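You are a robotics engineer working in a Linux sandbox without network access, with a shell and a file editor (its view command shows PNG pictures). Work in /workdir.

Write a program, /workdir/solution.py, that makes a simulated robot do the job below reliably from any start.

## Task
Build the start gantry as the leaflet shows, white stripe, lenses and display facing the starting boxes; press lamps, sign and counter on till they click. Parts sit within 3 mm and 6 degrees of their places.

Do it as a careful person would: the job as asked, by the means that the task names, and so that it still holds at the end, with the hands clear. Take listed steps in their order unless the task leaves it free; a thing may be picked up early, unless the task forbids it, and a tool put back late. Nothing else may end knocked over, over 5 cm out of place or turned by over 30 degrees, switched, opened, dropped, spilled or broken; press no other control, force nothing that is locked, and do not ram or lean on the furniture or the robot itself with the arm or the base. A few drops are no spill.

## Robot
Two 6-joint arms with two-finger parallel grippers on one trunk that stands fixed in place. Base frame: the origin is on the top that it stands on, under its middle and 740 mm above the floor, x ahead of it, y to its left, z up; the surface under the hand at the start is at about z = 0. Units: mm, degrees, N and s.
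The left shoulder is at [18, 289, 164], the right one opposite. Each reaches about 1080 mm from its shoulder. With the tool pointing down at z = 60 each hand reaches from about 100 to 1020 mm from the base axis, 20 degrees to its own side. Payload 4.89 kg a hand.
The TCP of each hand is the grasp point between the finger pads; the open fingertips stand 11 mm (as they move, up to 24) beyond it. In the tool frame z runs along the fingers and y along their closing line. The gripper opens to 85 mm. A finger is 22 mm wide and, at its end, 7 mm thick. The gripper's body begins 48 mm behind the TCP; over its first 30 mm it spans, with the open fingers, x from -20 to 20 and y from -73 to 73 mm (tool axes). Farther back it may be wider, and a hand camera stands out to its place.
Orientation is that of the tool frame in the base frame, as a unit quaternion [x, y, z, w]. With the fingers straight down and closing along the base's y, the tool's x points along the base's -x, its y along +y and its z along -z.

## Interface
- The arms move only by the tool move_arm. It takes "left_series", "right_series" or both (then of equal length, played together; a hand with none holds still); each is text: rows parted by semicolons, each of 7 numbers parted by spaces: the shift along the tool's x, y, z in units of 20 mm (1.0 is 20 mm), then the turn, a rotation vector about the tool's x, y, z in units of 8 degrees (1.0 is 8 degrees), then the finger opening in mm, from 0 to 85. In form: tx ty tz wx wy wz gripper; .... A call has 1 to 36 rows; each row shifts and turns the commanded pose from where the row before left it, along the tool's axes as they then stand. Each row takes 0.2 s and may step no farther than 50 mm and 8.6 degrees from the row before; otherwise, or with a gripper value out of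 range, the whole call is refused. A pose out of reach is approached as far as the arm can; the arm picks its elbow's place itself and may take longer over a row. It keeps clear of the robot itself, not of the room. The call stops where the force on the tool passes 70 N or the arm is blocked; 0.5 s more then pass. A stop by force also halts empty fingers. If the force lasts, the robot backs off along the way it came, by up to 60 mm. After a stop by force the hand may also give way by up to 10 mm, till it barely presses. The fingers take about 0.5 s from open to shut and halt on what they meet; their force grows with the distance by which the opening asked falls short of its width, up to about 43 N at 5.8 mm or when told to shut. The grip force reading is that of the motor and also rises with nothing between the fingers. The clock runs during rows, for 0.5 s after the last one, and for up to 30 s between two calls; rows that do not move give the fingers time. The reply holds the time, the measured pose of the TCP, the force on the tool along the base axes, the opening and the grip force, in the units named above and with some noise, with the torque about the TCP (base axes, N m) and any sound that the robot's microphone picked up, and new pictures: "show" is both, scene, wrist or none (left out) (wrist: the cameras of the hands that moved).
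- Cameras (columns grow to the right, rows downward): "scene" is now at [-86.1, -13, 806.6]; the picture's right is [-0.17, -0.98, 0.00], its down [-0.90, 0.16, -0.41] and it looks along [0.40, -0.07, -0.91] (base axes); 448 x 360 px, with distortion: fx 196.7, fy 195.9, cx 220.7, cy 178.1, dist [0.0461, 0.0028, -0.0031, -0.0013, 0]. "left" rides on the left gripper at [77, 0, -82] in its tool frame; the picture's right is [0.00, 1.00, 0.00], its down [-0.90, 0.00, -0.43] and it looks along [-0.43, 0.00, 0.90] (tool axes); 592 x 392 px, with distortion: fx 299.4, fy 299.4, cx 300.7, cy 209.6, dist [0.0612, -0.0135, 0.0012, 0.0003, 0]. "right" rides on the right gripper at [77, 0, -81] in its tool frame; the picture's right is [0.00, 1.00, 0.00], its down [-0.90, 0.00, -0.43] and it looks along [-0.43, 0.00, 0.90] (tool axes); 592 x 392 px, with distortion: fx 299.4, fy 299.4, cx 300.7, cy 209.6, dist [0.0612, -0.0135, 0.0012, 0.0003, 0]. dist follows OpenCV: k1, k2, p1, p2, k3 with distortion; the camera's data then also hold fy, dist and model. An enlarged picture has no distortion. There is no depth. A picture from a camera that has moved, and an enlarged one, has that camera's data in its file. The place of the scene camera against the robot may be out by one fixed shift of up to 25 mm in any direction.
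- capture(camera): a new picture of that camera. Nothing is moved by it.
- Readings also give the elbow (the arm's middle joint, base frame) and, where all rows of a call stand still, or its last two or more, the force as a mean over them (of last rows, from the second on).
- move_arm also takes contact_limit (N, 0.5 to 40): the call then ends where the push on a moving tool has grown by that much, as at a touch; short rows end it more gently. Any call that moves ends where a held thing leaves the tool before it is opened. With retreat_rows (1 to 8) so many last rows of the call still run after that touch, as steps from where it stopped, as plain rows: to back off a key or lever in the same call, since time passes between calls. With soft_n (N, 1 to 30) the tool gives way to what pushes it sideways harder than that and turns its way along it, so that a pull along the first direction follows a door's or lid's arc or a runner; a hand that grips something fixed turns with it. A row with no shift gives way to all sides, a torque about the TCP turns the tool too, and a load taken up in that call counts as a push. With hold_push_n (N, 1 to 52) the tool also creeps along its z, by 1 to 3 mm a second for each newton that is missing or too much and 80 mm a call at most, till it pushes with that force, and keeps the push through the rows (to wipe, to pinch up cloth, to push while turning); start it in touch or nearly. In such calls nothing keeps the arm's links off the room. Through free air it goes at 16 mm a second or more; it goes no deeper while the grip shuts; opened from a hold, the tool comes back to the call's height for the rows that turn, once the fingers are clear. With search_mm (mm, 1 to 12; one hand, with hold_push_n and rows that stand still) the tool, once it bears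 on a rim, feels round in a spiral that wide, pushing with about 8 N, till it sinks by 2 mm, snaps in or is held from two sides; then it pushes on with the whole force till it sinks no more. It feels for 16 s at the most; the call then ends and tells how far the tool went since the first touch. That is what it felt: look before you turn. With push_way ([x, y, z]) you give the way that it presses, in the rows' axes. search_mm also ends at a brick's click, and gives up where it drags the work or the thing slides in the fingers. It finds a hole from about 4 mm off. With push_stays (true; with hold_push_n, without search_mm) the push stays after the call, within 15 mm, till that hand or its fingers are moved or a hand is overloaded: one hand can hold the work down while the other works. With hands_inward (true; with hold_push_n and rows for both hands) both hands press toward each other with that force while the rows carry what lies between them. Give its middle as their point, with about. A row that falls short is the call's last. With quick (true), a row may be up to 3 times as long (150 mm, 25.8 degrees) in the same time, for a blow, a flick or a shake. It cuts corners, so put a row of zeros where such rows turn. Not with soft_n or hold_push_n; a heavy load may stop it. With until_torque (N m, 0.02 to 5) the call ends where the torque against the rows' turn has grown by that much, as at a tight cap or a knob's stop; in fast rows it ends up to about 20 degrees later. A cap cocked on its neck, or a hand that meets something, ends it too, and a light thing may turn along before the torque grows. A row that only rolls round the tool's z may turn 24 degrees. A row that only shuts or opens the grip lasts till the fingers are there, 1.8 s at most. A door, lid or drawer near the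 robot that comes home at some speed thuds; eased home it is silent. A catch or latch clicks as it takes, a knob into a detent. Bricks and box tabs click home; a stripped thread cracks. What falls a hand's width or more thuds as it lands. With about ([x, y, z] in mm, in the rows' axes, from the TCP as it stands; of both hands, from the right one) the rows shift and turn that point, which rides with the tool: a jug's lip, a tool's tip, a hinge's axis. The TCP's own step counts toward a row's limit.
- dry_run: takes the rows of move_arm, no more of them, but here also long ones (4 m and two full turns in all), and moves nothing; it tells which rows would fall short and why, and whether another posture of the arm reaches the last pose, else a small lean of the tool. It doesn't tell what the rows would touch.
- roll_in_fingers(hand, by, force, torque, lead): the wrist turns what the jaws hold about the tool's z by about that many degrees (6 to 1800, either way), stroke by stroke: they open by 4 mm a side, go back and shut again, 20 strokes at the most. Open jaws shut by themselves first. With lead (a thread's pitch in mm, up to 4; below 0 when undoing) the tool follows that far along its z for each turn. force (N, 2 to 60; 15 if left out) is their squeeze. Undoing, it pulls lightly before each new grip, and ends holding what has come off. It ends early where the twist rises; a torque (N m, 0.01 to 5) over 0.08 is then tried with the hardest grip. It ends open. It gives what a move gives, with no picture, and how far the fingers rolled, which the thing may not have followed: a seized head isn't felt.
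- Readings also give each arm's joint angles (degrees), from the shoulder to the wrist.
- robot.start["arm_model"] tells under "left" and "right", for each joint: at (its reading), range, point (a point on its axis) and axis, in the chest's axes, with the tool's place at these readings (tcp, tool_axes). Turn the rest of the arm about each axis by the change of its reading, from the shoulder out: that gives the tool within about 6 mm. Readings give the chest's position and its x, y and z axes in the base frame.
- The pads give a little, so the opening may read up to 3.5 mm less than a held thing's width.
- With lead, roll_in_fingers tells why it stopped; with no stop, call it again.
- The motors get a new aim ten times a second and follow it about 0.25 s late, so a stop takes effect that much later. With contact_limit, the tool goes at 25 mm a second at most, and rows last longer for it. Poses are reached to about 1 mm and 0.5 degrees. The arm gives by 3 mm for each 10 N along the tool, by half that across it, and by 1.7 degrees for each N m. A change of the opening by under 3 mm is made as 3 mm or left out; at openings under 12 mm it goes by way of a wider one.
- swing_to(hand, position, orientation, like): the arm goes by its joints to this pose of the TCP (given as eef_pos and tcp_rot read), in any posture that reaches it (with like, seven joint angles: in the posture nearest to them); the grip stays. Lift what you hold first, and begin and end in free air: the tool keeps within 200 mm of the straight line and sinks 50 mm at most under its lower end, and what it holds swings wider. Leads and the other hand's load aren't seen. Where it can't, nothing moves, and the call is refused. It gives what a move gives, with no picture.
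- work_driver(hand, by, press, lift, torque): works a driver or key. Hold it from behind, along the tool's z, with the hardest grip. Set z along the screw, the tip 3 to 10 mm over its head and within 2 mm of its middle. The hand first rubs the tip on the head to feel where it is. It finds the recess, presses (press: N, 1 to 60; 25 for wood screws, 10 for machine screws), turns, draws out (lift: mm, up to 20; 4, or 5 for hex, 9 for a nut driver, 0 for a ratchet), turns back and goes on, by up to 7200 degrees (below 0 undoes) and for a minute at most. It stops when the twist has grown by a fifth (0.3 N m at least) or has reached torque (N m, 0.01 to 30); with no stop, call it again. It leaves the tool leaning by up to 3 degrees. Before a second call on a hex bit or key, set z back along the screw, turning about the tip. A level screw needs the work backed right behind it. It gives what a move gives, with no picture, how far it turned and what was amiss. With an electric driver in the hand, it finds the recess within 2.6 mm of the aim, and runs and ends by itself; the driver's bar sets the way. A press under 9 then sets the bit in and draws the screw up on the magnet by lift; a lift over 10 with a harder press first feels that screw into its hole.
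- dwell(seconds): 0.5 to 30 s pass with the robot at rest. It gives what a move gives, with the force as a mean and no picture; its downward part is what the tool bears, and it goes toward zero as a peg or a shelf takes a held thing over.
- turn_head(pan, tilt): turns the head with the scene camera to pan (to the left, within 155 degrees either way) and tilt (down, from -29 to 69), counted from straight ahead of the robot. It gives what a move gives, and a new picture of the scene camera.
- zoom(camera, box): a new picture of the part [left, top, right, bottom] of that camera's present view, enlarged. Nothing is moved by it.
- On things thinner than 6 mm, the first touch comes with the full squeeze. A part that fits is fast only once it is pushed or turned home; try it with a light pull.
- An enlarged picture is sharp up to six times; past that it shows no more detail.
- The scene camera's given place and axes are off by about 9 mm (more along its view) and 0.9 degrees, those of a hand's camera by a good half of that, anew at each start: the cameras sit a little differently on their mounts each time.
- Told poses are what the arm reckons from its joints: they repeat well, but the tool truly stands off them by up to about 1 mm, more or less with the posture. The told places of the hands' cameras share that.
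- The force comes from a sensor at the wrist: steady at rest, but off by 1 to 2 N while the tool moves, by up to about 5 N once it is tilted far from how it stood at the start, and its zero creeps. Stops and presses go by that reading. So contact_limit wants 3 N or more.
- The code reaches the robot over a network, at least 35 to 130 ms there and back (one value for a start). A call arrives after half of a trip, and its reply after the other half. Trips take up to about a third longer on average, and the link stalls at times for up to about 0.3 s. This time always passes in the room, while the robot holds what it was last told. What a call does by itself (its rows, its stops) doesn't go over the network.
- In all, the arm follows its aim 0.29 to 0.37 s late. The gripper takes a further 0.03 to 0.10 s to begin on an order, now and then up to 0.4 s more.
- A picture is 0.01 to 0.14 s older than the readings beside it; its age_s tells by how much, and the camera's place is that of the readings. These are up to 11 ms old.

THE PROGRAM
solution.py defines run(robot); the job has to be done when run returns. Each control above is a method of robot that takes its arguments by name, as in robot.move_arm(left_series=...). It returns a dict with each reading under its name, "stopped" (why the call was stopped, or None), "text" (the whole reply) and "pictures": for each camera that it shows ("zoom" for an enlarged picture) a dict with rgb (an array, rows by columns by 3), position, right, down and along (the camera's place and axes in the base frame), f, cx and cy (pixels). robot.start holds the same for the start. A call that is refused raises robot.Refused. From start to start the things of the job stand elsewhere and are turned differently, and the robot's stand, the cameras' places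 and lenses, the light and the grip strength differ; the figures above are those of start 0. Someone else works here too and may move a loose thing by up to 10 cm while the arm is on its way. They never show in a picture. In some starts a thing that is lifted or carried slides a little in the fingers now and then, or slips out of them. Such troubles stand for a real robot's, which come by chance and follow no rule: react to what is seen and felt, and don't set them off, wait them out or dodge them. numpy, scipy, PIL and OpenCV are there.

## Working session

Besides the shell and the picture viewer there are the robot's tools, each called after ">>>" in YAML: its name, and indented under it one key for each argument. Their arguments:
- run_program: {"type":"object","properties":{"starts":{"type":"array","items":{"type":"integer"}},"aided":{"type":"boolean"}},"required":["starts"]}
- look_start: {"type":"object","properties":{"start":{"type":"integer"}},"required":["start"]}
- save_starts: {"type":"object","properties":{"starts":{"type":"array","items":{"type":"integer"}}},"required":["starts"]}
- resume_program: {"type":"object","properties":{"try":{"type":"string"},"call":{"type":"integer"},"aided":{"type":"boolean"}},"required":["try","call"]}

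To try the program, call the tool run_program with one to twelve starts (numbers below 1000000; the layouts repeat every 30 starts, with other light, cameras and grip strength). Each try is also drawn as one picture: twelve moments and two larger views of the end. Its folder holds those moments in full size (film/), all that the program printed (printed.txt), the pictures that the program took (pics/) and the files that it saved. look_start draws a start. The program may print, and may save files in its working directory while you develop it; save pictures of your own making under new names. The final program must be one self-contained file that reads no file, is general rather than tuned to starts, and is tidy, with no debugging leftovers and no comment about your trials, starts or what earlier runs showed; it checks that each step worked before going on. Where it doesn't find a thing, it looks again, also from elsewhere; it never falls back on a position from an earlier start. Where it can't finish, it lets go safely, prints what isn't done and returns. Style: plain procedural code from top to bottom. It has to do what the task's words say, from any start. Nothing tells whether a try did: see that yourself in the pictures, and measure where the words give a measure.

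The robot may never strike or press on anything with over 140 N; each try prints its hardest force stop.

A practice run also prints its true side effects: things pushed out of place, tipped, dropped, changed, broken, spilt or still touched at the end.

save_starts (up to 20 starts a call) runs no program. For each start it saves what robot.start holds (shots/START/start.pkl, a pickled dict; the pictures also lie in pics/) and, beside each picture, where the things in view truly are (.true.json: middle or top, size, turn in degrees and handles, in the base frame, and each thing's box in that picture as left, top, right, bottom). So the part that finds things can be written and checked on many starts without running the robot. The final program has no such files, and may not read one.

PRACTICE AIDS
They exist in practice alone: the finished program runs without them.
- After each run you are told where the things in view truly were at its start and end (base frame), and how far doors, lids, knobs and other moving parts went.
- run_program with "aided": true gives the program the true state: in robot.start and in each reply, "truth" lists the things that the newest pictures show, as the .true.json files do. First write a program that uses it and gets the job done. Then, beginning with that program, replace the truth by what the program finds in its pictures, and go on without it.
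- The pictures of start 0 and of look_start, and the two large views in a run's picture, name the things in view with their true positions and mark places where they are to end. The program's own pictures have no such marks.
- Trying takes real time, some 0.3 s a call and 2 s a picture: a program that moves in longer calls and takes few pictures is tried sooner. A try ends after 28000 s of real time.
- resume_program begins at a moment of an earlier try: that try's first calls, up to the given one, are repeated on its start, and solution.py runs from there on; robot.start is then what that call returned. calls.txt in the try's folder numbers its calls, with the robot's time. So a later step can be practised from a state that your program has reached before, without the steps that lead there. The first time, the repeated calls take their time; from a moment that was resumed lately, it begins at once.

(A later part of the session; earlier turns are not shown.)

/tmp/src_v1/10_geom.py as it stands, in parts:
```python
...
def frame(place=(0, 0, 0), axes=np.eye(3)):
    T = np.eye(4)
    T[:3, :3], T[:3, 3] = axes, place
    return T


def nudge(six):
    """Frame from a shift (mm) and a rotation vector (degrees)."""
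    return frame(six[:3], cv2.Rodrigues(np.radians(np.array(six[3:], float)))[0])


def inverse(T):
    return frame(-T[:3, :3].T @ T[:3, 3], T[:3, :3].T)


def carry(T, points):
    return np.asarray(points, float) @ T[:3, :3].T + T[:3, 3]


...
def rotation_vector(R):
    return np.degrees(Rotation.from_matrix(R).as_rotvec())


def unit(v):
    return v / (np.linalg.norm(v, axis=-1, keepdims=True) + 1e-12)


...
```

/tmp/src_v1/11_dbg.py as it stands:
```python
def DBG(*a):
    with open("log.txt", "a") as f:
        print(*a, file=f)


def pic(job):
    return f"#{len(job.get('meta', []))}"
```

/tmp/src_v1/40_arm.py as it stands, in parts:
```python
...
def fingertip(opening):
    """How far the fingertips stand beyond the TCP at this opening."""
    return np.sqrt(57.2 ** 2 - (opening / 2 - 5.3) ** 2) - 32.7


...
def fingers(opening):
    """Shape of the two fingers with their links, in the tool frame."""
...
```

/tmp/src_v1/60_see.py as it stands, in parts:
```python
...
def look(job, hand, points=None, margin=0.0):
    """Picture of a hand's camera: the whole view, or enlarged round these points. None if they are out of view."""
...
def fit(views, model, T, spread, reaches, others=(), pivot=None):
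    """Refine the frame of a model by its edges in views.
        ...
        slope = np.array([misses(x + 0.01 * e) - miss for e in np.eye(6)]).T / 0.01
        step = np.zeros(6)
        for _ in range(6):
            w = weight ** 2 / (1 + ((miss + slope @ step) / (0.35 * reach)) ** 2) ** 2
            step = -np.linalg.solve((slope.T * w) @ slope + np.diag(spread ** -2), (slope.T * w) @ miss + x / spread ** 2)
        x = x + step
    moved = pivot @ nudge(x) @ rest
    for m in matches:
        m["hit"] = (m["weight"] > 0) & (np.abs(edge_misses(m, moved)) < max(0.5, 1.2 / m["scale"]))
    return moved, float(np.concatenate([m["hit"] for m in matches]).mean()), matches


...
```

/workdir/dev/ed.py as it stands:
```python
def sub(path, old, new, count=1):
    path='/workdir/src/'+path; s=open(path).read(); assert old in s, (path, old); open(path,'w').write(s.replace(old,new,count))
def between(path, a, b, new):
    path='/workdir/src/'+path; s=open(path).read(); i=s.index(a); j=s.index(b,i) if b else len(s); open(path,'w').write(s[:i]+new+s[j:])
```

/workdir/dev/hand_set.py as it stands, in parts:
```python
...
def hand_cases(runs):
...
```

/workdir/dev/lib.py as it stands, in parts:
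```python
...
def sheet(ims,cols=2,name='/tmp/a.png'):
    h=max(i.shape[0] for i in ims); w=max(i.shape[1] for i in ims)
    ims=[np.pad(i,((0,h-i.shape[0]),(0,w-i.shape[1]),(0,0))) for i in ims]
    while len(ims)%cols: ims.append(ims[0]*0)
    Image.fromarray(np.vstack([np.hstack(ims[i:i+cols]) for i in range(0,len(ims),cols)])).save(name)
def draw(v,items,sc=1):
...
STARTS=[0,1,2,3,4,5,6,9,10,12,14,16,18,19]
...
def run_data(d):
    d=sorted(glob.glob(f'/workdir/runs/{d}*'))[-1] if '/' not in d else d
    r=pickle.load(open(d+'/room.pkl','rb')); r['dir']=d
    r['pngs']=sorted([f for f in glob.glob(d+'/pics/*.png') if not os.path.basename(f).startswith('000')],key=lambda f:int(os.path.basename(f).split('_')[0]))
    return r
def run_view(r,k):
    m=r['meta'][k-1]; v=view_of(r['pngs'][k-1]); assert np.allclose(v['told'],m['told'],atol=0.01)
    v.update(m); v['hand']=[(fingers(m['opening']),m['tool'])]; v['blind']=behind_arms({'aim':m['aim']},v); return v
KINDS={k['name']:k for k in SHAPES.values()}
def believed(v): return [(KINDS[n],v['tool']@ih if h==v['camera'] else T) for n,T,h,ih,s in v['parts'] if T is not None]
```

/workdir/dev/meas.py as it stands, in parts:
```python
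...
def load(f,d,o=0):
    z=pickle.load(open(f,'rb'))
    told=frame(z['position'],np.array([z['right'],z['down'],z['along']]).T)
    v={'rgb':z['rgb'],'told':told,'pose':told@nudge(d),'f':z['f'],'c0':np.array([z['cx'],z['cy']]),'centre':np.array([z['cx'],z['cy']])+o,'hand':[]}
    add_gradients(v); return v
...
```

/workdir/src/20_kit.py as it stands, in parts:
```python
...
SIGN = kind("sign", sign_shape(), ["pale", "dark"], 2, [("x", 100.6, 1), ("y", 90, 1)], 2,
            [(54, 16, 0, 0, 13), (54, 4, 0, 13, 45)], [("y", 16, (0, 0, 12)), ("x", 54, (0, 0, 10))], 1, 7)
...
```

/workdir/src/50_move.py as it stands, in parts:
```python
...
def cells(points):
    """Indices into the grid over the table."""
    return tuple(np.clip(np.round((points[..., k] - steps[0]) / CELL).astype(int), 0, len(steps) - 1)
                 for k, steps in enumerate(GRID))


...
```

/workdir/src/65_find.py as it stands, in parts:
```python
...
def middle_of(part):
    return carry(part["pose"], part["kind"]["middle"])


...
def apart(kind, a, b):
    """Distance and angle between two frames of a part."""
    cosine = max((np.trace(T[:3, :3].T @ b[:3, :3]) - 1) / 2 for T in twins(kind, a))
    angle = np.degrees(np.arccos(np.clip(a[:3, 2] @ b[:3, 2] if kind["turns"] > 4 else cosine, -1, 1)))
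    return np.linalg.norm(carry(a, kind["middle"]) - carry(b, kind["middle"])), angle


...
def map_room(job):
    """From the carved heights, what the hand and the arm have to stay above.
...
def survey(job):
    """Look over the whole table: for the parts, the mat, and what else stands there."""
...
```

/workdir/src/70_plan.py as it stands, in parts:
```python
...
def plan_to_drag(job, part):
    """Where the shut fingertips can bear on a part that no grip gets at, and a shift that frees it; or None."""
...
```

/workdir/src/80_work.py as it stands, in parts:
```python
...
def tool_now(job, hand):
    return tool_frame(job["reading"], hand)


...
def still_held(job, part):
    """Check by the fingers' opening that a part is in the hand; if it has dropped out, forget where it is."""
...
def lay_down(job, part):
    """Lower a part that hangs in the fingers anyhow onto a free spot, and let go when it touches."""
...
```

```bash
cd /workdir; python3 - <<'E'
exec(open('/workdir/dev/ed.py').read())
W='80_work.py'
between(W,'def measure_in_hand','def take','''def fit_in_hand(view, kind, in_hand, width):
    """The share of edges found and the frame of a part between the pads, where it may have sunk, slid or turned."""
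    pivot = view["tool"] @ frame([0, 0, fingertip(width) - 10])
    rest = inverse(pivot) @ view["tool"] @ in_hand
    down = unit(-pivot[2, :3] * [1, 0, 1])
    aside = np.cross([0, 1, 0], down)

    def attempt(sunk, slid, angle, reaches):
        start = pivot @ nudge([*sunk * down + slid * aside, 0, angle, 0]) @ rest
        T, found, _ = fit([view], kind, start, [2, 1, 1, 1.2, 3, 1.2], reaches, pivot=pivot)
        change = inverse(pivot) @ T @ inverse(rest)
        shift, angle = change[:3, 3] * [1, 0, 1], rotation_vector(change[:3, :3])[1]
        doubt = 0.012 * abs(shift @ aside) + 0.012 * max(0.25 * shift @ down, -shift @ down) + 0.003 * abs(angle)
        return found - doubt, found, inverse(view["tool"]) @ pivot @ nudge([*shift, 0, angle, 0]) @ rest

    best = attempt(0, 0, 0, (2, 1.3, 0.9, 0.7))
    for enough, slides, angles in ((0.9, (0,), (0, -8, 8)), (0.78, (0, -5, 5), (0, -9, 9, -18, 18)),
                                   (0.58, (0, -6, 6), (-28, 28, -40, 40, -55, 55))):
        if best[1] < enough:
            starts = itertools.product((0, 4.5, 9, 14, -4), slides, angles, ((2, 1.3, 0.9, 0.7), (3.5, 2, 1.2, 0.7)))
            best = max([best] + [attempt(*start) for start in starts], key=lambda guess: guess[0])
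    return best[1:]


def measure_in_hand(job, part):
    """See how a part sits between the fingers; if that is unclear, lay it down. True if it is still held."""
    if not still_held(job, part):
        return False
    kind, hand = part["kind"], part["hand"]
    corners = np.clip(carry(part["in_hand"], kind["corners"]), [-150, -60, -20], [60, 60, 200])
    found, in_hand = fit_in_hand(look(job, hand, carry(tool_now(job, hand), corners), 14), kind, part["in_hand"], part["width"])
    if found < 0.6 or np.greater(apart(kind, in_hand, part["in_hand"]), (2, 3)).any(): DBG("  in hand", kind["name"], pic(job), round(found, 2), np.round(apart(kind, in_hand, part["in_hand"]), 1), job["reading"][hand + "_grip_width"])
    if found > 0.5 and abs(job["reading"][hand + "_grip_width"] - part["width"]) < 4.5:
        part["in_hand"] = in_hand
    else:
        lay_down(job, part)
    return still_held(job, part)


''')
E
cat > dev/f3.py <<'E'
src=open('/workdir/dev/hand_set.py').read().split("if __name__")[0]; exec(src)
from multiprocessing import Pool
C=hand_cases(sys.argv[1:])
def one(i):
    r,k,n,ih,t=C[i]; v=run_view(r,k); kd=KINDS[n]; tool=v['tool']; t0=time.time()
    f,T=fit_in_hand(v,kd,ih,v['opening'])
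    e0=tool[:3,:3].T@(t['centre']-carry(tool@ih,kd['middle'])); e=tool[:3,:3].T@(t['centre']-carry(tool@T,kd['middle']))
    return r['dir'][-10:],k,n,round(f,2),e0.round(1),e.round(1),round(apart(kd,T,ih)[1],1),round(time.time()-t0,1)
with Pool(2) as p: R=p.map(one,range(len(C)))
for x in R:
    if np.linalg.norm(x[5])>2.4 or np.linalg.norm(x[4])>3.2 or x[3]<.62: print(*x)
print(len(R),np.mean([np.linalg.norm(x[5]) for x in R]),np.mean([np.linalg.norm(x[4]) for x in R]),np.mean([x[-1] for x in R]))
for n in KINDS: print(n,np.mean([x[5] for x in R if x[2]==n],0).round(1),np.std([x[5] for x in R if x[2]==n],0).round(1),end='; ')
E
python3 dev/f3.py 016_start0 016_start2 016_start9 016_start4 014_start14 014_start0
```

```text
016_start0 47 tyre stack 0.96 [ 0.3 -0.4 -0.4] [ 1.8 -0.4 -3.5] 1.0 0.5
016_start0 76 red lamp 0.93 [-0.8  0.7  1.1] [ 1.3  0.7 -2.3] 0.5 0.3
016_start0 207 yellow lamp 0.84 [-0.6  0.5  2.7] [ 3.6  0.5 -6.3] 3.4 1.9
016_start0 208 yellow lamp 0.79 [ 3.9 -0.  -3.6] [ 3.3 -0.  -3.4] 3.3 0.4
016_start2 45 tyre stack 0.94 [ 0.7 -0.6  0. ] [ 2.3 -0.6 -3. ] 1.0 0.5
016_start2 46 tyre stack 0.94 [1.2 0.6 1.8] [ 2.   0.6 -2.6] 0.1 0.5
016_start2 47 tyre stack 0.94 [ 2.6  0.1 -2. ] [ 2.5  0.1 -2.1] 0.7 0.0
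016_start2 67 yellow lamp 0.93 [-3.7 -0.9  2.6] [-0.7 -0.9 -1. ] 0.0 1.7
016_start2 68 yellow lamp 0.93 [-1.6 -1.7  6.3] [ 3.  -1.7 -3.4] 7.8 1.6
016_start2 69 yellow lamp 0.91 [ 2.5 -1.3 -3.6] [ 2.4 -1.3 -3.6] 0.2 0.0
016_start2 90 green lamp 0.85 [-2.9 -1.   1.9] [-2.2 -1.   1.8] 0.8 0.3
016_start2 91 green lamp 0.95 [-0.4 -1.3  1.5] [ 1.9 -1.3 -1.7] 1.4 0.3
016_start2 115 lap counter 0.9 [-3.7 -0.6  3.4] [-1.5 -0.6 -0.2] 1.1 0.3
016_start2 146 red lamp 0.92 [-0.   1.   4.1] [-0.3  1.  -0.5] 0.5 0.3
016_start9 32 barrier 0.82 [-1.1  0.5  3.4] [-0.7  0.5 -0.6] 0.1 0.7
016_start9 53 tyre stack 0.9 [ 0.7 -0.2 -0. ] [ 2.9 -0.2 -3.5] 1.4 0.5
016_start9 61 red lamp 0.93 [-3.2 -1.3  0.3] [-1.8 -1.3  0.3] 0.2 0.0
016_start9 77 yellow lamp 0.84 [-2.5  0.6  1.1] [-2.2  0.6  1.1] 1.0 0.3
016_start9 85 green lamp 0.97 [-0.9 -0.2  0.8] [ 1.3 -0.2 -2.6] 0.1 0.3
016_start9 166 lap counter 0.9 [-1.4  0.1  3.2] [-1.1  0.1 -0.8] 0.4 0.2
016_start4 70 red lamp 0.87 [-2.6 -0.2  2.2] [-2.2 -0.2  2. ] 3.8 0.3
016_start4 71 red lamp 0.93 [-0.6 -0.4  1.1] [ 1.3 -0.4 -2.4] 0.6 0.3
016_start4 116 tower 0.59 [-0.7  0.1 -0.3] [-0.8  0.1 -0.1] 0.0 2.5
14_start14 70 tyre stack 0.91 [0.9 0.6 0. ] [ 2.4  0.6 -3.8] 4.0 0.4
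14_start14 80 red lamp 0.93 [ 1.2  0.2 -3.3] [ 1.8  0.2 -5.8] 6.4 0.3
14_start14 85 yellow lamp 0.95 [1.1 0.1 0.9] [ 1.6  0.1 -2.4] 0.2 0.3
14_start14 94 green lamp 0.86 [-4.5  0.1  3.2] [-4.5  0.1  3.1] 2.5 0.3
14_start14 95 green lamp 0.91 [-2.4  0.1  2.4] [ 0.5  0.1 -1.6] 2.3 0.3
014_start0 59 tyre stack 0.94 [ 0.8  0.3 -0.1] [ 2.3  0.3 -3.1] 1.0 0.5
014_start0 100 sign 0.96 [-3.8  0.3  1.5] [-2.1  0.3  0.1] 3.4 0.0
014_start0 112 lap counter 0.96 [-4.1  0.6  2. ] [-0.9  0.6 -1.6] 0.2 2.0
194 1.4653474770691535 1.5151225492998681 0.4474226804123711
barrier [-0.5 -0.  -0.6] [0.4 0.5 0.2]; tyre stack [ 0.8  0.1 -1.7] [1.1 0.5 1. ]; tower [-0.4 -0.1 -0.4] [0.6 0.5 0.3]; beam nan nan; red lamp [-0.5 -0.1 -0.6] [0.9 0.5 1.4]; yellow lamp [ 0.1  0.  -1. ] [1.5 0.6 1.5]; green lamp [-0.4  0.  -0.4] [1.3 0.7 1.2]; sign [-0.3  0.1 -0.4] [0.8 0.5 0.5]; lap counter [-0.7  0.  -0.3] [0.7 0.6 0.6]; 
numpy/_core/fromnumeric.py:3860: RuntimeWarning: Mean of empty slice.
  return _methods._mean(a, axis=axis, dtype=dtype,
numpy/_core/_methods.py:144: RuntimeWarning: invalid value encountered in scalar divide
  ret = ret.dtype.type(ret / rcount)
numpy/_core/_methods.py:222: RuntimeWarning: Degrees of freedom <= 0 for slice
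  ret = _var(a, axis=axis, dtype=dtype, out=out, ddof=ddof,
numpy/_core/_methods.py:180: RuntimeWarning: invalid value encountered in divide
  arrmean = um.true_divide(arrmean, div, out=arrmean,
numpy/_core/_methods.py:214: RuntimeWarning: invalid value encountered in scalar divide
  ret = ret.dtype.type(ret / rcount)
```

```bash
cd /workdir; python3 - <<'E'
exec(open('/workdir/dev/ed.py').read())
W='80_work.py'
between(W,'def fit_in_hand','def measure_in_hand','''def fit_in_hand(view, kind, in_hand, width):
    """The share of edges found and the frame of a part between the pads, where it may have sunk or turned.

    One view tells little of its distance, so a slide to the side is believed only where nothing else fits.
    """
    tool = view["tool"]
    down = unit(-tool[2, :3] * [1, 0, 1])
    pivot = tool @ frame([0, 0, fingertip(width) - 10], np.column_stack([np.cross([0, 1, 0], down), [0, 1, 0], down]))
    rest = inverse(pivot) @ tool @ in_hand

    def attempt(slid, sunk, angle, reaches):
        start = pivot @ nudge([slid, 0, sunk, 0, angle, 0]) @ rest
        T, found, _ = fit([view], kind, start, [1.5 if slid else 0.2, 1, 2, 1.2, 3, 1.2], reaches, pivot=pivot)
        change = inverse(pivot) @ T @ inverse(rest)
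        (slid, _, sunk), angle = change[:3, 3], rotation_vector(change[:3, :3])[1]
        doubt = 0.03 * min(abs(slid), 4) + 0.004 * max(sunk, -3 * sunk) + 0.003 * abs(angle)
        return found - doubt, found, inverse(tool) @ pivot @ nudge([slid, 0, sunk, 0, angle, 0]) @ rest

    best = attempt(0, 0, 0, (2, 1.3, 0.9, 0.7))
    for enough, slides, angles in ((0.9, (0,), (0, -8, 8)), (0.78, (0, -5, 5), (0, -9, 9, -18, 18)),
                                   (0.58, (0, -6, 6), (-28, 28, -40, 40, -55, 55))):
        if best[1] < enough:
            starts = itertools.product(slides, (0, 4.5, 9, 14, -4), angles, ((2, 1.3, 0.9, 0.7), (3.5, 2, 1.2, 0.7)))
            best = max([best] + [attempt(*start) for start in starts], key=lambda guess: guess[0])
    return best[1:]


''')
E
python3 dev/f3.py 016_start0 016_start2 016_start9 016_start4 014_start14 014_start0 2>/dev/null
```

```text
016_start0 75 red lamp 0.91 [-2.2 -0.4  1. ] [-2.  -0.4  1.4] 1.2 0.0
016_start0 153 lap counter 0.89 [-2.2 -0.1  1.1] [-2.2 -0.1  1.1] 0.1 0.5
016_start0 208 yellow lamp 0.83 [ 3.9 -0.  -3.6] [ 3.4 -0.  -6. ] 2.2 0.3
016_start2 47 tyre stack 0.94 [ 2.6  0.1 -2. ] [ 2.5  0.1 -2. ] 0.7 0.0
016_start2 61 red lamp 0.96 [ 1.2 -0.9  1. ] [ 0.8 -0.9 -3.6] 17.2 1.5
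016_start2 67 yellow lamp 0.94 [-3.7 -0.9  2.6] [-0.8 -0.9 -1.8] 2.5 1.9
016_start2 68 yellow lamp 0.91 [-1.6 -1.7  6.3] [ 2.3 -1.7 -2.5] 9.1 1.8
016_start2 69 yellow lamp 0.91 [ 2.5 -1.3 -3.6] [ 2.4 -1.3 -3.6] 0.1 0.0
016_start2 90 green lamp 0.87 [-2.9 -1.   1.9] [-2.7 -1.   2.5] 1.7 0.3
016_start2 114 lap counter 0.97 [-0.6 -0.9 -0.1] [ 0.1 -0.9 -3.3] 5.5 0.3
016_start2 115 lap counter 0.96 [-3.7 -0.6  3.4] [-0.7 -0.6 -0.8] 0.3 2.0
016_start2 146 red lamp 0.92 [-0.   1.   4.1] [-0.1  1.  -0.7] 0.5 0.3
016_start9 32 barrier 0.81 [-1.1  0.5  3.4] [-1.2  0.5 -0. ] 0.4 0.6
016_start9 53 tyre stack 0.89 [ 0.7 -0.2 -0. ] [ 1.9 -0.2 -2.2] 1.2 0.5
016_start9 54 tyre stack 0.9 [ 0.   0.8 -1.2] [ 1.   0.8 -2.5] 0.3 0.5
016_start9 61 red lamp 0.87 [-3.2 -1.3  0.3] [-2.6 -1.3  1.2] 0.1 0.3
016_start9 77 yellow lamp 0.82 [-2.5  0.6  1.1] [-2.4  0.6  1.3] 1.1 0.4
016_start9 84 green lamp 0.87 [-2.2  0.5  1.4] [-2.1  0.5  1.7] 1.2 0.3
016_start9 85 green lamp 0.97 [-0.9 -0.2  0.8] [ 1.3 -0.2 -2.6] 0.2 0.3
016_start9 166 lap counter 0.91 [-1.4  0.1  3.2] [-1.4  0.1 -0.6] 0.4 0.3
016_start4 48 tyre stack 0.82 [-1.6 -0.1  0.5] [-1.6 -0.1  1.8] 0.6 0.5
016_start4 55 tyre stack 0.91 [-1.7  0.3 -0.6] [ 0.7  0.3 -2.9] 0.9 3.2
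016_start4 70 red lamp 0.86 [-2.6 -0.2  2.2] [-2.8 -0.2  2.7] 4.1 0.4
016_start4 71 red lamp 0.91 [-0.6 -0.4  1.1] [ 1.2 -0.4 -2.2] 0.3 0.3
016_start4 116 tower 0.6 [-0.7  0.1 -0.3] [-0.7  0.1 -0.2] 0.0 2.3
14_start14 80 red lamp 0.89 [ 1.2  0.2 -3.3] [ 0.4  0.2 -4.1] 6.5 0.3
14_start14 94 green lamp 0.86 [-4.5  0.1  3.2] [-4.7  0.1  3.5] 2.6 0.4
14_start14 95 green lamp 0.9 [-2.4  0.1  2.4] [-0.   0.1 -0.8] 1.7 0.3
14_start14 103 lap counter 0.97 [-0.7  0.7 -1.7] [-0.7  0.7 -2.2] 0.9 0.0
14_start14 163 green lamp 0.87 [-2.9  0.8 -0.8] [-2.8  0.8  0.8] 0.4 0.2
014_start0 100 sign 0.91 [-3.8  0.3  1.5] [-3.4  0.3  1.3] 6.6 0.0
014_start0 112 lap counter 0.96 [-4.1  0.6  2. ] [-0.9  0.6 -1.6] 0.2 2.0
194 1.5435186925290152 1.5151225492998681 0.5046391752577319
barrier [-0.8 -0.  -0.5] [0.6 0.5 0.6]; tyre stack [ 0.4  0.1 -1.4] [0.9 0.5 1. ]; tower [-0.5 -0.1 -0.3] [0.6 0.5 0.4]; beam nan nan; red lamp [-0.7 -0.1 -0.4] [0.9 0.5 1.4]; yellow lamp [-0.3  0.  -0.7] [1.3 0.6 1.5]; green lamp [-0.8  0.   0.1] [1.3 0.7 1.3]; sign [-0.6  0.1 -0.1] [1.  0.5 0.7]; lap counter [-0.7  0.  -0.5] [0.9 0.6 0.9]; 
```

```bash
cd /workdir; cat > dev/f4.py <<'E'
src=open('/workdir/dev/hand_set.py').read().split("if __name__")[0]; exec(src)
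ims=[]
for a in sys.argv[1:]:
    d,k=a.split(':'); r,k,n,ih,t=[c for c in hand_cases([d]) if c[1]==int(k)][0]
    v=run_view(r,k); kd=KINDS[n]; tool=v['tool']
    f,T=fit_in_hand(v,kd,ih,v['opening'])
    T0=tool@ih; 
    for X in (T0,tool@T):
        im=draw(v,[(kd,X)],1.3)[40:460,190:580].copy(); cv2.putText(im,f"{a} {t['tilt']} {np.degrees(np.arccos(X[2,2])):.0f}",(3,14),0,0.5,(255,255,0),1); ims.append(im)
sheet(ims,4)
E
python3 dev/f4.py 016_start2:61 016_start9:53 016_start2:68 016_start2:114
```

```text
(no output)
```

View /tmp/a.png

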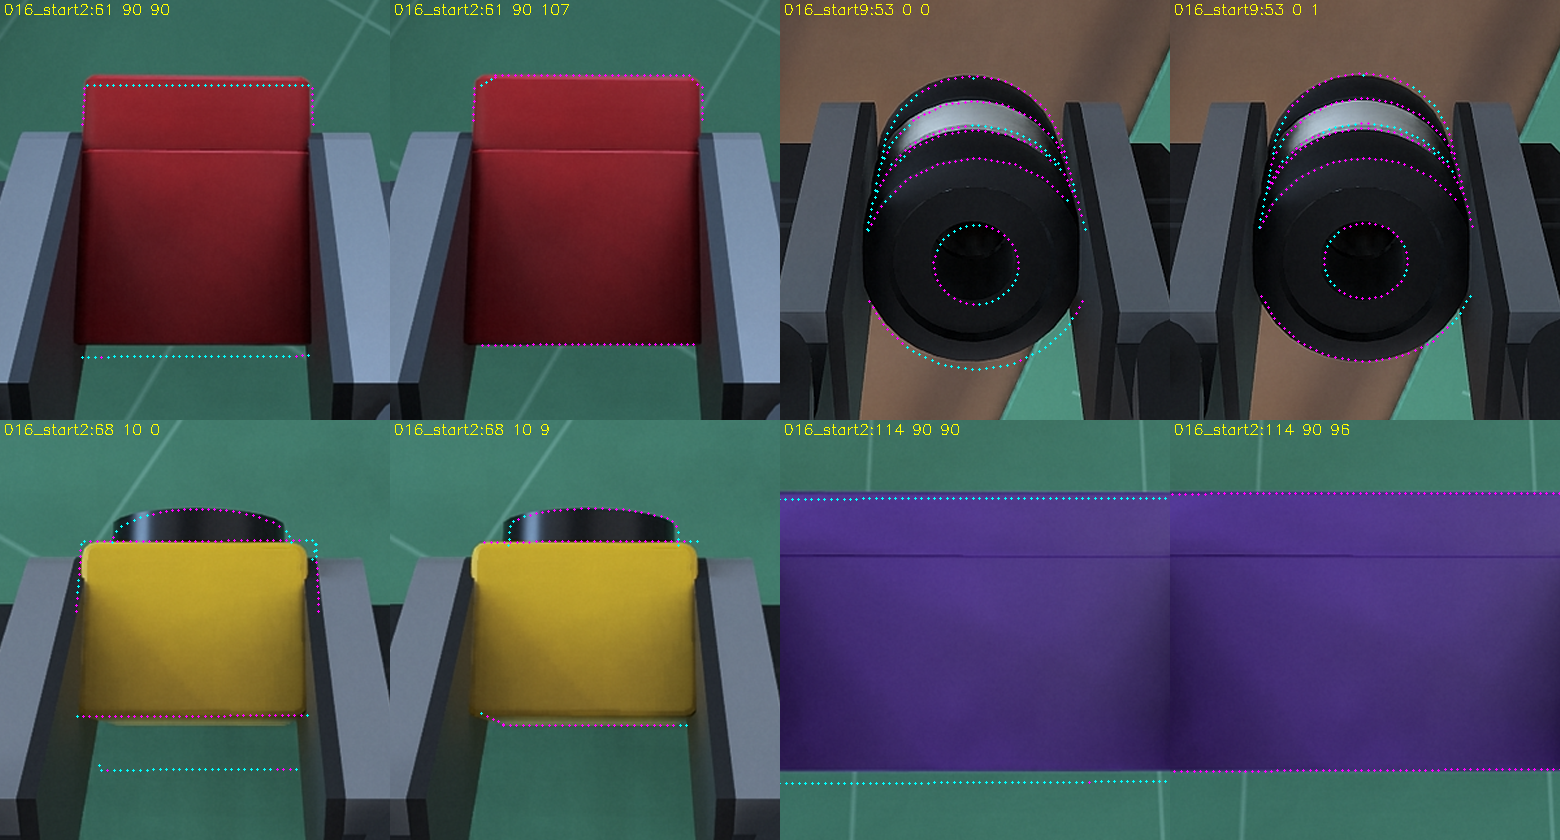

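```bash
cd /workdir; python3 - <<'E'
exec(open('/workdir/dev/ed.py').read())
W='80_work.py'
between(W,'def fit_in_hand','def measure_in_hand','''def fit_in_hand(view, kind, in_hand, width):
    """The share of edges found and the frame of a part between the pads, where it may have sunk or turned.

    One view tells little of its distance, so the smallest and likeliest change that fits is believed.
    """
    tool = view["tool"]
    view = {**view, "hand": [(fingers(width + 3), tool)]}
    down = unit(-tool[2, :3] * [1, 0, 1])
    pivot = tool @ frame([0, 0, fingertip(width) - 10], np.column_stack([np.cross([0, 1, 0], down), [0, 1, 0], down]))
    rest = inverse(pivot) @ tool @ in_hand

    def attempt(slid, sunk, angle, reaches):
        start = pivot @ nudge([slid, 0, sunk, 0, angle, 0]) @ rest
        spread = [0.5, 1, 1 if sunk else 0.4, 1.2, 3 if angle else 1, 1.2]
        T, found, _ = fit([view], kind, start, spread, reaches, pivot=pivot)
        change = inverse(pivot) @ T @ inverse(rest)
        (slid, _, sunk), angle = change[:3, 3], rotation_vector(change[:3, :3])[1]
        doubt = (min(0.02 * slid ** 2, 0.2) + min(0.02 * sunk ** 2, 0.07 + 0.004 * abs(sunk) + 0.06 * (sunk < 0))
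                 + min(0.003 * angle ** 2, 0.06 + 0.002 * abs(angle)))
        return found - doubt, found, inverse(tool) @ pivot @ nudge([slid, 0, sunk, 0, angle, 0]) @ rest

    best = attempt(0, 0, 0, (2, 1.3, 0.9, 0.7))
    for enough, slides, angles in ((0.85, (0,), (0, -8, 8)), (0.7, (0, -4, 4), (0, -9, 9, -18, 18)),
                                   (0.52, (0, -6, 6), (-28, 28, -40, 40, -55, 55))):
        if best[0] < enough:
            starts = itertools.product(slides, (0, 4.5, 9, 14, -4), angles, ((2, 1.3, 0.9, 0.7), (3.5, 2, 1.2, 0.7)))
            best = max([best] + [attempt(*start) for start in starts], key=lambda guess: guess[0])
    return best[1:]


''')
E
python3 dev/f3.py 016_start0 016_start2 016_start9 016_start4 014_start14 014_start0 2>/dev/null
```

```text
016_start0 47 tyre stack 0.95 [ 0.3 -0.4 -0.4] [ 1.  -0.4 -2.5] 0.5 0.4
016_start0 54 tyre stack 0.92 [ 0.3  0.2 -0.4] [ 1.3  0.2 -2.1] 0.4 0.4
016_start0 76 red lamp 0.95 [-0.8  0.7  1.1] [ 1.5  0.7 -2.5] 0.4 0.3
016_start0 164 tower 0.6 [ 0.9 -0.   0.4] [ 0.4 -0.   0.2] 0.1 2.4
016_start0 165 tower 0.59 [-0.  -0.3  0. ] [-0.1 -0.3 -0. ] 0.0 2.3
016_start0 208 yellow lamp 0.73 [ 3.9 -0.  -3.6] [ 3.7 -0.  -3.7] 0.1 0.4
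016_start2 45 tyre stack 0.95 [ 0.7 -0.6  0. ] [ 1.6 -0.6 -2. ] 0.5 0.5
016_start2 46 tyre stack 0.96 [1.2 0.6 1.8] [ 1.6  0.6 -2.1] 0.3 0.5
016_start2 47 tyre stack 0.94 [ 2.6  0.1 -2. ] [ 2.5  0.1 -2. ] 0.4 0.0
016_start2 53 tyre stack 0.92 [ 0.3 -0.  -0.2] [ 1.9 -0.  -2.8] 1.9 0.5
016_start2 67 yellow lamp 0.75 [-3.7 -0.9  2.6] [-3.4 -0.9  2.7] 0.6 0.4
016_start2 68 yellow lamp 0.6 [-1.6 -1.7  6.3] [-1.6 -1.7  6.4] 0.4 2.1
016_start2 69 yellow lamp 0.87 [ 2.5 -1.3 -3.6] [ 2.4 -1.3 -3.6] 0.1 0.0
016_start2 90 green lamp 0.8 [-2.9 -1.   1.9] [-2.5 -1.   2.1] 0.4 0.4
016_start2 91 green lamp 0.91 [-0.4 -1.3  1.5] [ 1.8 -1.3 -1.5] 0.6 0.4
016_start2 115 lap counter 0.86 [-3.7 -0.6  3.4] [-1.4 -0.6  0.2] 0.5 2.3
016_start2 146 red lamp 0.88 [-0.   1.   4.1] [-0.1  1.  -0.7] 0.3 0.3
016_start9 32 barrier 0.75 [-1.1  0.5  3.4] [-0.9  0.5 -0.4] 0.1 4.3
016_start9 53 tyre stack 0.89 [ 0.7 -0.2 -0. ] [ 2.4 -0.2 -2.8] 1.3 0.5
016_start9 61 red lamp 0.83 [-3.2 -1.3  0.3] [-2.2 -1.3  0.7] 0.5 0.4
016_start9 77 yellow lamp 0.79 [-2.5  0.6  1.1] [-2.3  0.6  1.1] 0.7 0.4
016_start9 78 yellow lamp 0.94 [-1.5 -0.3  1.3] [ 1.2 -0.3 -2.6] 0.5 0.4
016_start9 84 green lamp 0.84 [-2.2  0.5  1.4] [-1.9  0.5  1.5] 0.8 0.4
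016_start9 85 green lamp 0.95 [-0.9 -0.2  0.8] [ 1.7 -0.2 -3.1] 0.5 0.3
016_start9 117 tower 0.6 [-1.   0.8 -0. ] [-1.   0.8 -0.1] 0.0 2.5
016_start9 166 lap counter 0.86 [-1.4  0.1  3.2] [-1.2  0.1 -0.7] 0.3 0.3
016_start4 70 red lamp 0.78 [-2.6 -0.2  2.2] [-3.6 -0.2  2.5] 8.1 0.4
016_start4 71 red lamp 0.94 [-0.6 -0.4  1.1] [ 1.4 -0.4 -2.6] 0.5 0.4
016_start4 86 green lamp 0.96 [0.7 0.2 0.1] [ 1.8  0.2 -3.7] 0.8 0.4
016_start4 116 tower 0.56 [-0.7  0.1 -0.3] [-0.7  0.1 -0.2] 0.0 2.6
14_start14 70 tyre stack 0.9 [0.9 0.6 0. ] [ 1.9  0.6 -3.1] 3.7 0.5
14_start14 71 tyre stack 0.92 [ 0.2 -0.2  0.1] [ 1.7 -0.2 -2.5] 1.8 0.5
14_start14 79 red lamp 0.75 [-2.5  0.3  0.9] [-2.3  0.3  0.9] 0.4 0.4
14_start14 80 red lamp 0.9 [ 1.2  0.2 -3.3] [-0.1  0.2 -3.6] 6.6 0.3
14_start14 85 yellow lamp 0.99 [1.1 0.1 0.9] [ 0.2  0.1 -3.7] 16.8 1.8
14_start14 94 green lamp 0.79 [-4.5  0.1  3.2] [-4.7  0.1  3.4] 2.9 0.3
14_start14 95 green lamp 0.77 [-2.4  0.1  2.4] [-2.4  0.1  2.4] 0.0 0.3
14_start14 110 tower 0.6 [-1.7  0.   0.2] [-1.8  0.   0.1] 0.1 2.4
014_start0 59 tyre stack 0.94 [ 0.8  0.3 -0.1] [ 1.6  0.3 -2.1] 0.5 0.5
014_start0 66 tyre stack 0.93 [ 0.4 -0.4 -0.3] [ 1.3 -0.4 -2.1] 0.6 0.5
014_start0 100 sign 0.86 [-3.8  0.3  1.5] [-3.1  0.3  1. ] 1.9 0.6
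014_start0 112 lap counter 0.8 [-4.1  0.6  2. ] [-4.2  0.6  1.7] 0.0 0.3
014_start0 117 tower 0.61 [ 0.2 -0.5 -0. ] [-0.1 -0.5 -0.2] 0.1 2.1
014_start0 118 tower 0.6 [-0.3 -0.4 -0.6] [-0.3 -0.4 -0.6] 0.0 2.5
194 1.5399308718564066 1.5151225492998681 0.5876288659793815
barrier [-0.8 -0.  -0.4] [0.5 0.5 0.4]; tyre stack [ 0.6  0.1 -1.5] [1.1 0.5 0.9]; tower [-0.5 -0.1 -0.2] [0.6 0.5 0.4]; beam nan nan; red lamp [-0.6 -0.1 -0.5] [1.1 0.5 1.2]; yellow lamp [-0.4  0.  -0.4] [1.4 0.6 1.9]; green lamp [-0.6  0.  -0.1] [1.5 0.7 1.5]; sign [-0.4  0.1 -0.4] [1.  0.5 0.5]; lap counter [-0.9  0.  -0.1] [1.  0.6 0.7]; 
```

```bash
cd /workdir; python3 - <<'E'
exec(open('/workdir/dev/lib.py').read())
E=[]
for n in STARTS:
    d=pickle.load(open(sorted(glob.glob(f'/workdir/runs/01[01]_start{n}/survey.pkl'))[-1],'rb')); v=d['views'][0]; e=inverse(v['told'])@v['pose']; E.append([*e[:3,3],*rotation_vector(e[:3,:3])])
E=np.array(E); print(E.mean(0),E.std(0)); print(E[:,2].round(1))
for d in ('016_start0','016_start2','016_start9','016_start4','014_start14','014_start0'):
    e=run_data(d)['error']['right']; print(d,e[:3,3],rotation_vector(e[:3,:3]))
E
python3 dev/f4.py 016_start4:86 14_start14:85 2>/dev/null || python3 dev/f4.py 016_start4:86 014_start14:85
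```

```text
[-1.33  0.7  -0.01 -0.01  0.13  0.01] [3.15 3.44 5.32 0.22 0.27 0.28]
[ 2.6 -9.5  6.4 -3.3  4.   6.6 -1.3 -0.5  0.1 -3.1 -0.4 -2.4 -8.8  9.6]
016_start0 [-4.07 -3.79  2.82] [0.27 0.45 0.06]
016_start2 [ 3.72 -1.88  6.39] [-0.09  0.82  0.01]
016_start9 [-1.33 -4.62 -0.53] [ 0.12 -0.01  0.07]
016_start4 [0.13 3.25 4.01] [ 0.1  -0.31  0.05]
014_start14 [-2.48 -2.29 -0.6 ] [-0.25  0.18 -0.03]
014_start0 [-4.14 -3.96  2.81] [0.24 0.46 0.06]
```

View /tmp/a.png

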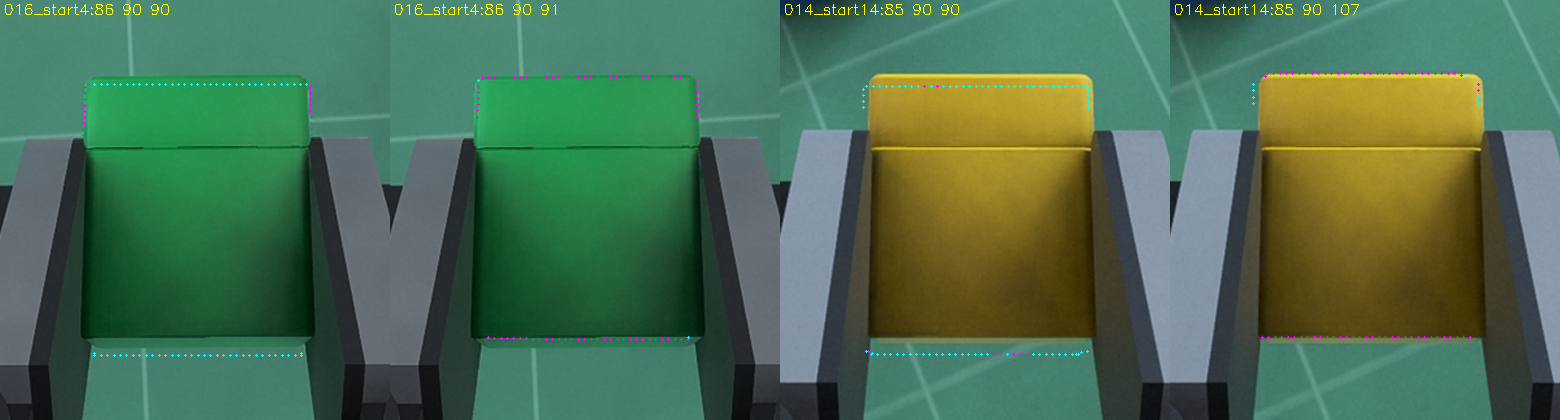

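```bash
cd /workdir; python3 - <<'E'
exec(open('/workdir/dev/ed.py').read())
sub('60_see.py','< max(0.5, 1.2 / m["scale"]))','< max(0.5, 0.7 * reaches[-1], 1.2 / m["scale"]))')
W='80_work.py'
sub(W,'best = attempt(0, 0, 0, (2, 1.3, 0.9, 0.7))','best = attempt(0, 0, 0, (2, 1.6, 1.4))')
sub(W,'((2, 1.3, 0.9, 0.7), (3.5, 2, 1.2, 0.7))','((2, 1.6, 1.4), (3.5, 2.2, 1.4))')
sub(W,'    view = {**view, "hand": [(fingers(width + 3), tool)]}\n','')
sub(W,'((0.85, (0,), (0, -8, 8)), (0.7, (0, -4, 4), (0, -9, 9, -18, 18)),','((0.83, (0,), (0, -8, 8)), (0.75, (0, -4, 4), (0, -9, 9, -18, 18)),')
sub(W,'(0.52, (0, -6, 6)','(0.6, (0, -6, 6)')
E
python3 dev/f3.py 016_start0 016_start2 016_start9 016_start4 014_start14 014_start0 2>/dev/null
```

```text
016_start0 207 yellow lamp 0.88 [-0.6  0.5  2.7] [-1.8  0.5  2.2] 0.1 0.0
016_start0 208 yellow lamp 0.94 [ 3.9 -0.  -3.6] [ 3.6 -0.  -6.3] 0.7 0.2
016_start2 46 tyre stack 0.93 [1.2 0.6 1.8] [ 1.5  0.6 -1.9] 0.0 0.4
016_start2 47 tyre stack 0.94 [ 2.6  0.1 -2. ] [ 2.5  0.1 -2. ] 0.5 0.0
016_start2 67 yellow lamp 0.94 [-3.7 -0.9  2.6] [-3.4 -0.9  2.6] 1.2 0.3
016_start2 68 yellow lamp 0.73 [-1.6 -1.7  6.3] [-1.5 -1.7  6.5] 0.6 1.3
016_start2 69 yellow lamp 0.95 [ 2.5 -1.3 -3.6] [ 2.4 -1.3 -3.6] 0.1 0.0
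016_start2 90 green lamp 0.88 [-2.9 -1.   1.9] [-2.5 -1.   2.1] 0.6 0.0
016_start2 115 lap counter 0.91 [-3.7 -0.6  3.4] [-3.7 -0.6  3.2] 6.4 0.3
016_start2 146 red lamp 0.96 [-0.   1.   4.1] [-0.1  1.  -0.6] 0.3 0.2
016_start9 32 barrier 0.86 [-1.1  0.5  3.4] [-0.7  0.5 -0.6] 0.4 0.5
016_start9 61 red lamp 0.93 [-3.2 -1.3  0.3] [-2.1 -1.3  0.7] 0.1 0.0
016_start9 77 yellow lamp 0.88 [-2.5  0.6  1.1] [-2.3  0.6  1.1] 0.7 0.0
016_start9 84 green lamp 0.93 [-2.2  0.5  1.4] [-1.9  0.5  1.5] 0.8 0.0
016_start9 166 lap counter 0.95 [-1.4  0.1  3.2] [-1.2  0.1 -0.7] 0.4 0.2
016_start4 70 red lamp 0.93 [-2.6 -0.2  2.2] [-3.  -0.2  2.5] 6.1 0.2
14_start14 80 red lamp 0.94 [ 1.2  0.2 -3.3] [ 1.1  0.2 -3.3] 0.0 0.0
14_start14 94 green lamp 0.91 [-4.5  0.1  3.2] [-4.4  0.1  3.2] 1.8 0.0
14_start14 95 green lamp 0.9 [-2.4  0.1  2.4] [-2.4  0.1  2.4] 0.1 0.0
014_start0 100 sign 0.95 [-3.8  0.3  1.5] [-2.7  0.3  0.6] 1.8 0.0
014_start0 112 lap counter 0.98 [-4.1  0.6  2. ] [-1.2  0.6 -1.1] 0.1 1.4
194 1.3572628263079514 1.5151225492998681 0.03041237113402062
barrier [-0.7 -0.  -0.5] [0.4 0.5 0.4]; tyre stack [ 0.2  0.1 -0.8] [0.8 0.5 0.5]; tower [-0.5 -0.1 -0.2] [0.6 0.5 0.4]; beam nan nan; red lamp [-0.7 -0.1 -0.2] [0.8 0.5 1. ]; yellow lamp [-0.5  0.  -0.1] [1.4 0.6 2. ]; green lamp [-0.9  0.   0.3] [1.1 0.7 1.1]; sign [-0.3  0.1 -0.4] [0.9 0.5 0.5]; lap counter [-0.8  0.  -0.2] [0.9 0.6 0.9]; 
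```

```bash
cd /workdir; grep -h STOP runs/014_start4/log.txt | cut -c1-420 | head -3; grep -rhoi "commanded pose[^;']*" runs/*/printed.txt runs/*/log.txt 2>/dev/null | sort | uniq -c; cat > dev/f2.py <<'E'
exec(open('/workdir/dev/lib.py').read())
def job_from(d,k):
    r=run_data(d); m=r['meta'][k-1]
    job={'plate':m['plate'],'mat':r['mat'],'heights':r['heights'].copy(),'aim':m['aim'],'parts':[{'kind':KINDS[n],'pose':T,'hand':h,'seated':s,'failed':[],'in_hand':ih} for n,T,h,ih,s in m['parts']]}
    map_room(job); return job
if __name__=='__main__':
  job=job_from('016_start4',100); part=[p for p in job['parts'] if p['kind'] is SIGN][0]
  print(job['mat'],plan_to_drag(job,part)); i,j=cells(middle_of(part)); print(job['near'][i-12:i+10:2,j-20:j+10:2].astype(int))
E
python3 dev/f2.py
```

```text
STOP right 31.4 [ 152. -505.   32.] None head pan, tilt: [-30.2, 63.8]
STOP right 230.6 [ 152. -505.   32.] None head pan, tilt: [-30.2, 63.8]
STOP right 31.6 [ 152. -505.   32.] None head pan, tilt: [-30.2, 63.8]
     10 commanded pose is now the measured one
      1 commanded pose is now the measured one stopped in row 23 (left hand): the arm was blocked (forearm on something outside)
      1 commanded pose is now the measured one stopped in row 5 (left hand): the arm was blocked
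      1 commanded pose is now the measured one stopped in row 5 (left hand): the arm was blocked (forearm on something outside)
      1 commanded pose is now the measured one stopped in row 9 (right hand): the held thing left the tool
     30 commanded pose now lies on the row
(np.float64(190.0), np.float64(538.0), np.float64(-614.0), np.float64(64.0)) None
[[0 0 0 0 0 0 0 0 0 0 0 0 0 0 0]
 [0 0 0 0 0 0 0 0 0 0 0 0 0 0 0]
 [0 0 0 0 0 0 0 0 0 0 0 0 0 0 0]
 [0 0 0 0 0 0 0 0 0 0 0 0 0 0 0]
 [0 0 0 0 0 0 0 0 0 0 0 0 0 0 0]
 [0 0 0 0 0 0 0 0 0 0 0 0 0 0 0]
 [0 0 0 0 0 0 0 0 0 0 0 0 0 0 0]
 [0 0 0 0 0 0 0 0 0 0 0 0 0 0 0]
 [0 0 0 0 0 0 0 0 0 0 0 0 0 0 0]
 [0 2 2 2 2 2 2 2 2 2 2 2 2 2 2]
 [0 2 2 2 2 2 2 2 2 2 2 2 2 2 2]]
```

```bash
cd /workdir; grep -rhi "commanded pose now lies" runs/*/printed.txt runs/*/log.txt | sed -E 's/.*(stopped[^;]*;.*)/\1/' | cut -c1-260 | sort | uniq -c | sort -rn | head -4; grep -rhi "short" runs/*/printed.txt runs/*/log.txt | cut -c1-300 | head -3
```

```text
      8 stopped in row 6 (right hand): the force on the tool changed by as much as was asked; the commanded pose now lies on the row's line, as far along as the tool got
      3 stopped in row 7 (right hand): the force on the tool changed by as much as was asked; the commanded pose now lies on the row's line, as far along as the tool got
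      2 stopped in row 6 (right hand): the force on the tool changed by as much as was asked; the commanded pose now lies on the row's line, as far along as the tool got"] ['stopped', 'text', "right joints allow a turn about the tool's z of", 'stopped in row 6 (right 
      2 stopped in row 4 (right hand): the force on the tool changed by as much as was asked; the commanded pose now lies on the row's line, as far along as the tool got
{'stopped': None, 'text': 'right hand would fall short: row 1 (row 1: joint 2 at its end (1 is at the shoulder); short by 138.0 mm and 0.0 degrees; no clear posture reaches the last pose from here)', 'right hand would fall short': 'row 1 (row 1: joint 2 at its end (1 is at the shoulder); short by 13
   TEXT ["right hand out of reach, approached as far as the arm can: row 4 (row 4: the arm would meet the robot's body; short by 9.0 mm and 0.0 degrees)", "right joints allow a turn about the tool's z of: [100.0, -240.0]"] ['stopped', 'text', 'right hand out of reach, approached as far as the arm ca
   TEXT ["right hand out of reach, approached as far as the arm can: row 1 (row 1: the arm would meet the robot's body; short by 9.0 mm and 0.0 degrees)", "right joints allow a turn about the tool's z of: [100.0, -240.0]"] ['stopped', 'text', 'right hand out of reach, approached as far as the arm ca
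```

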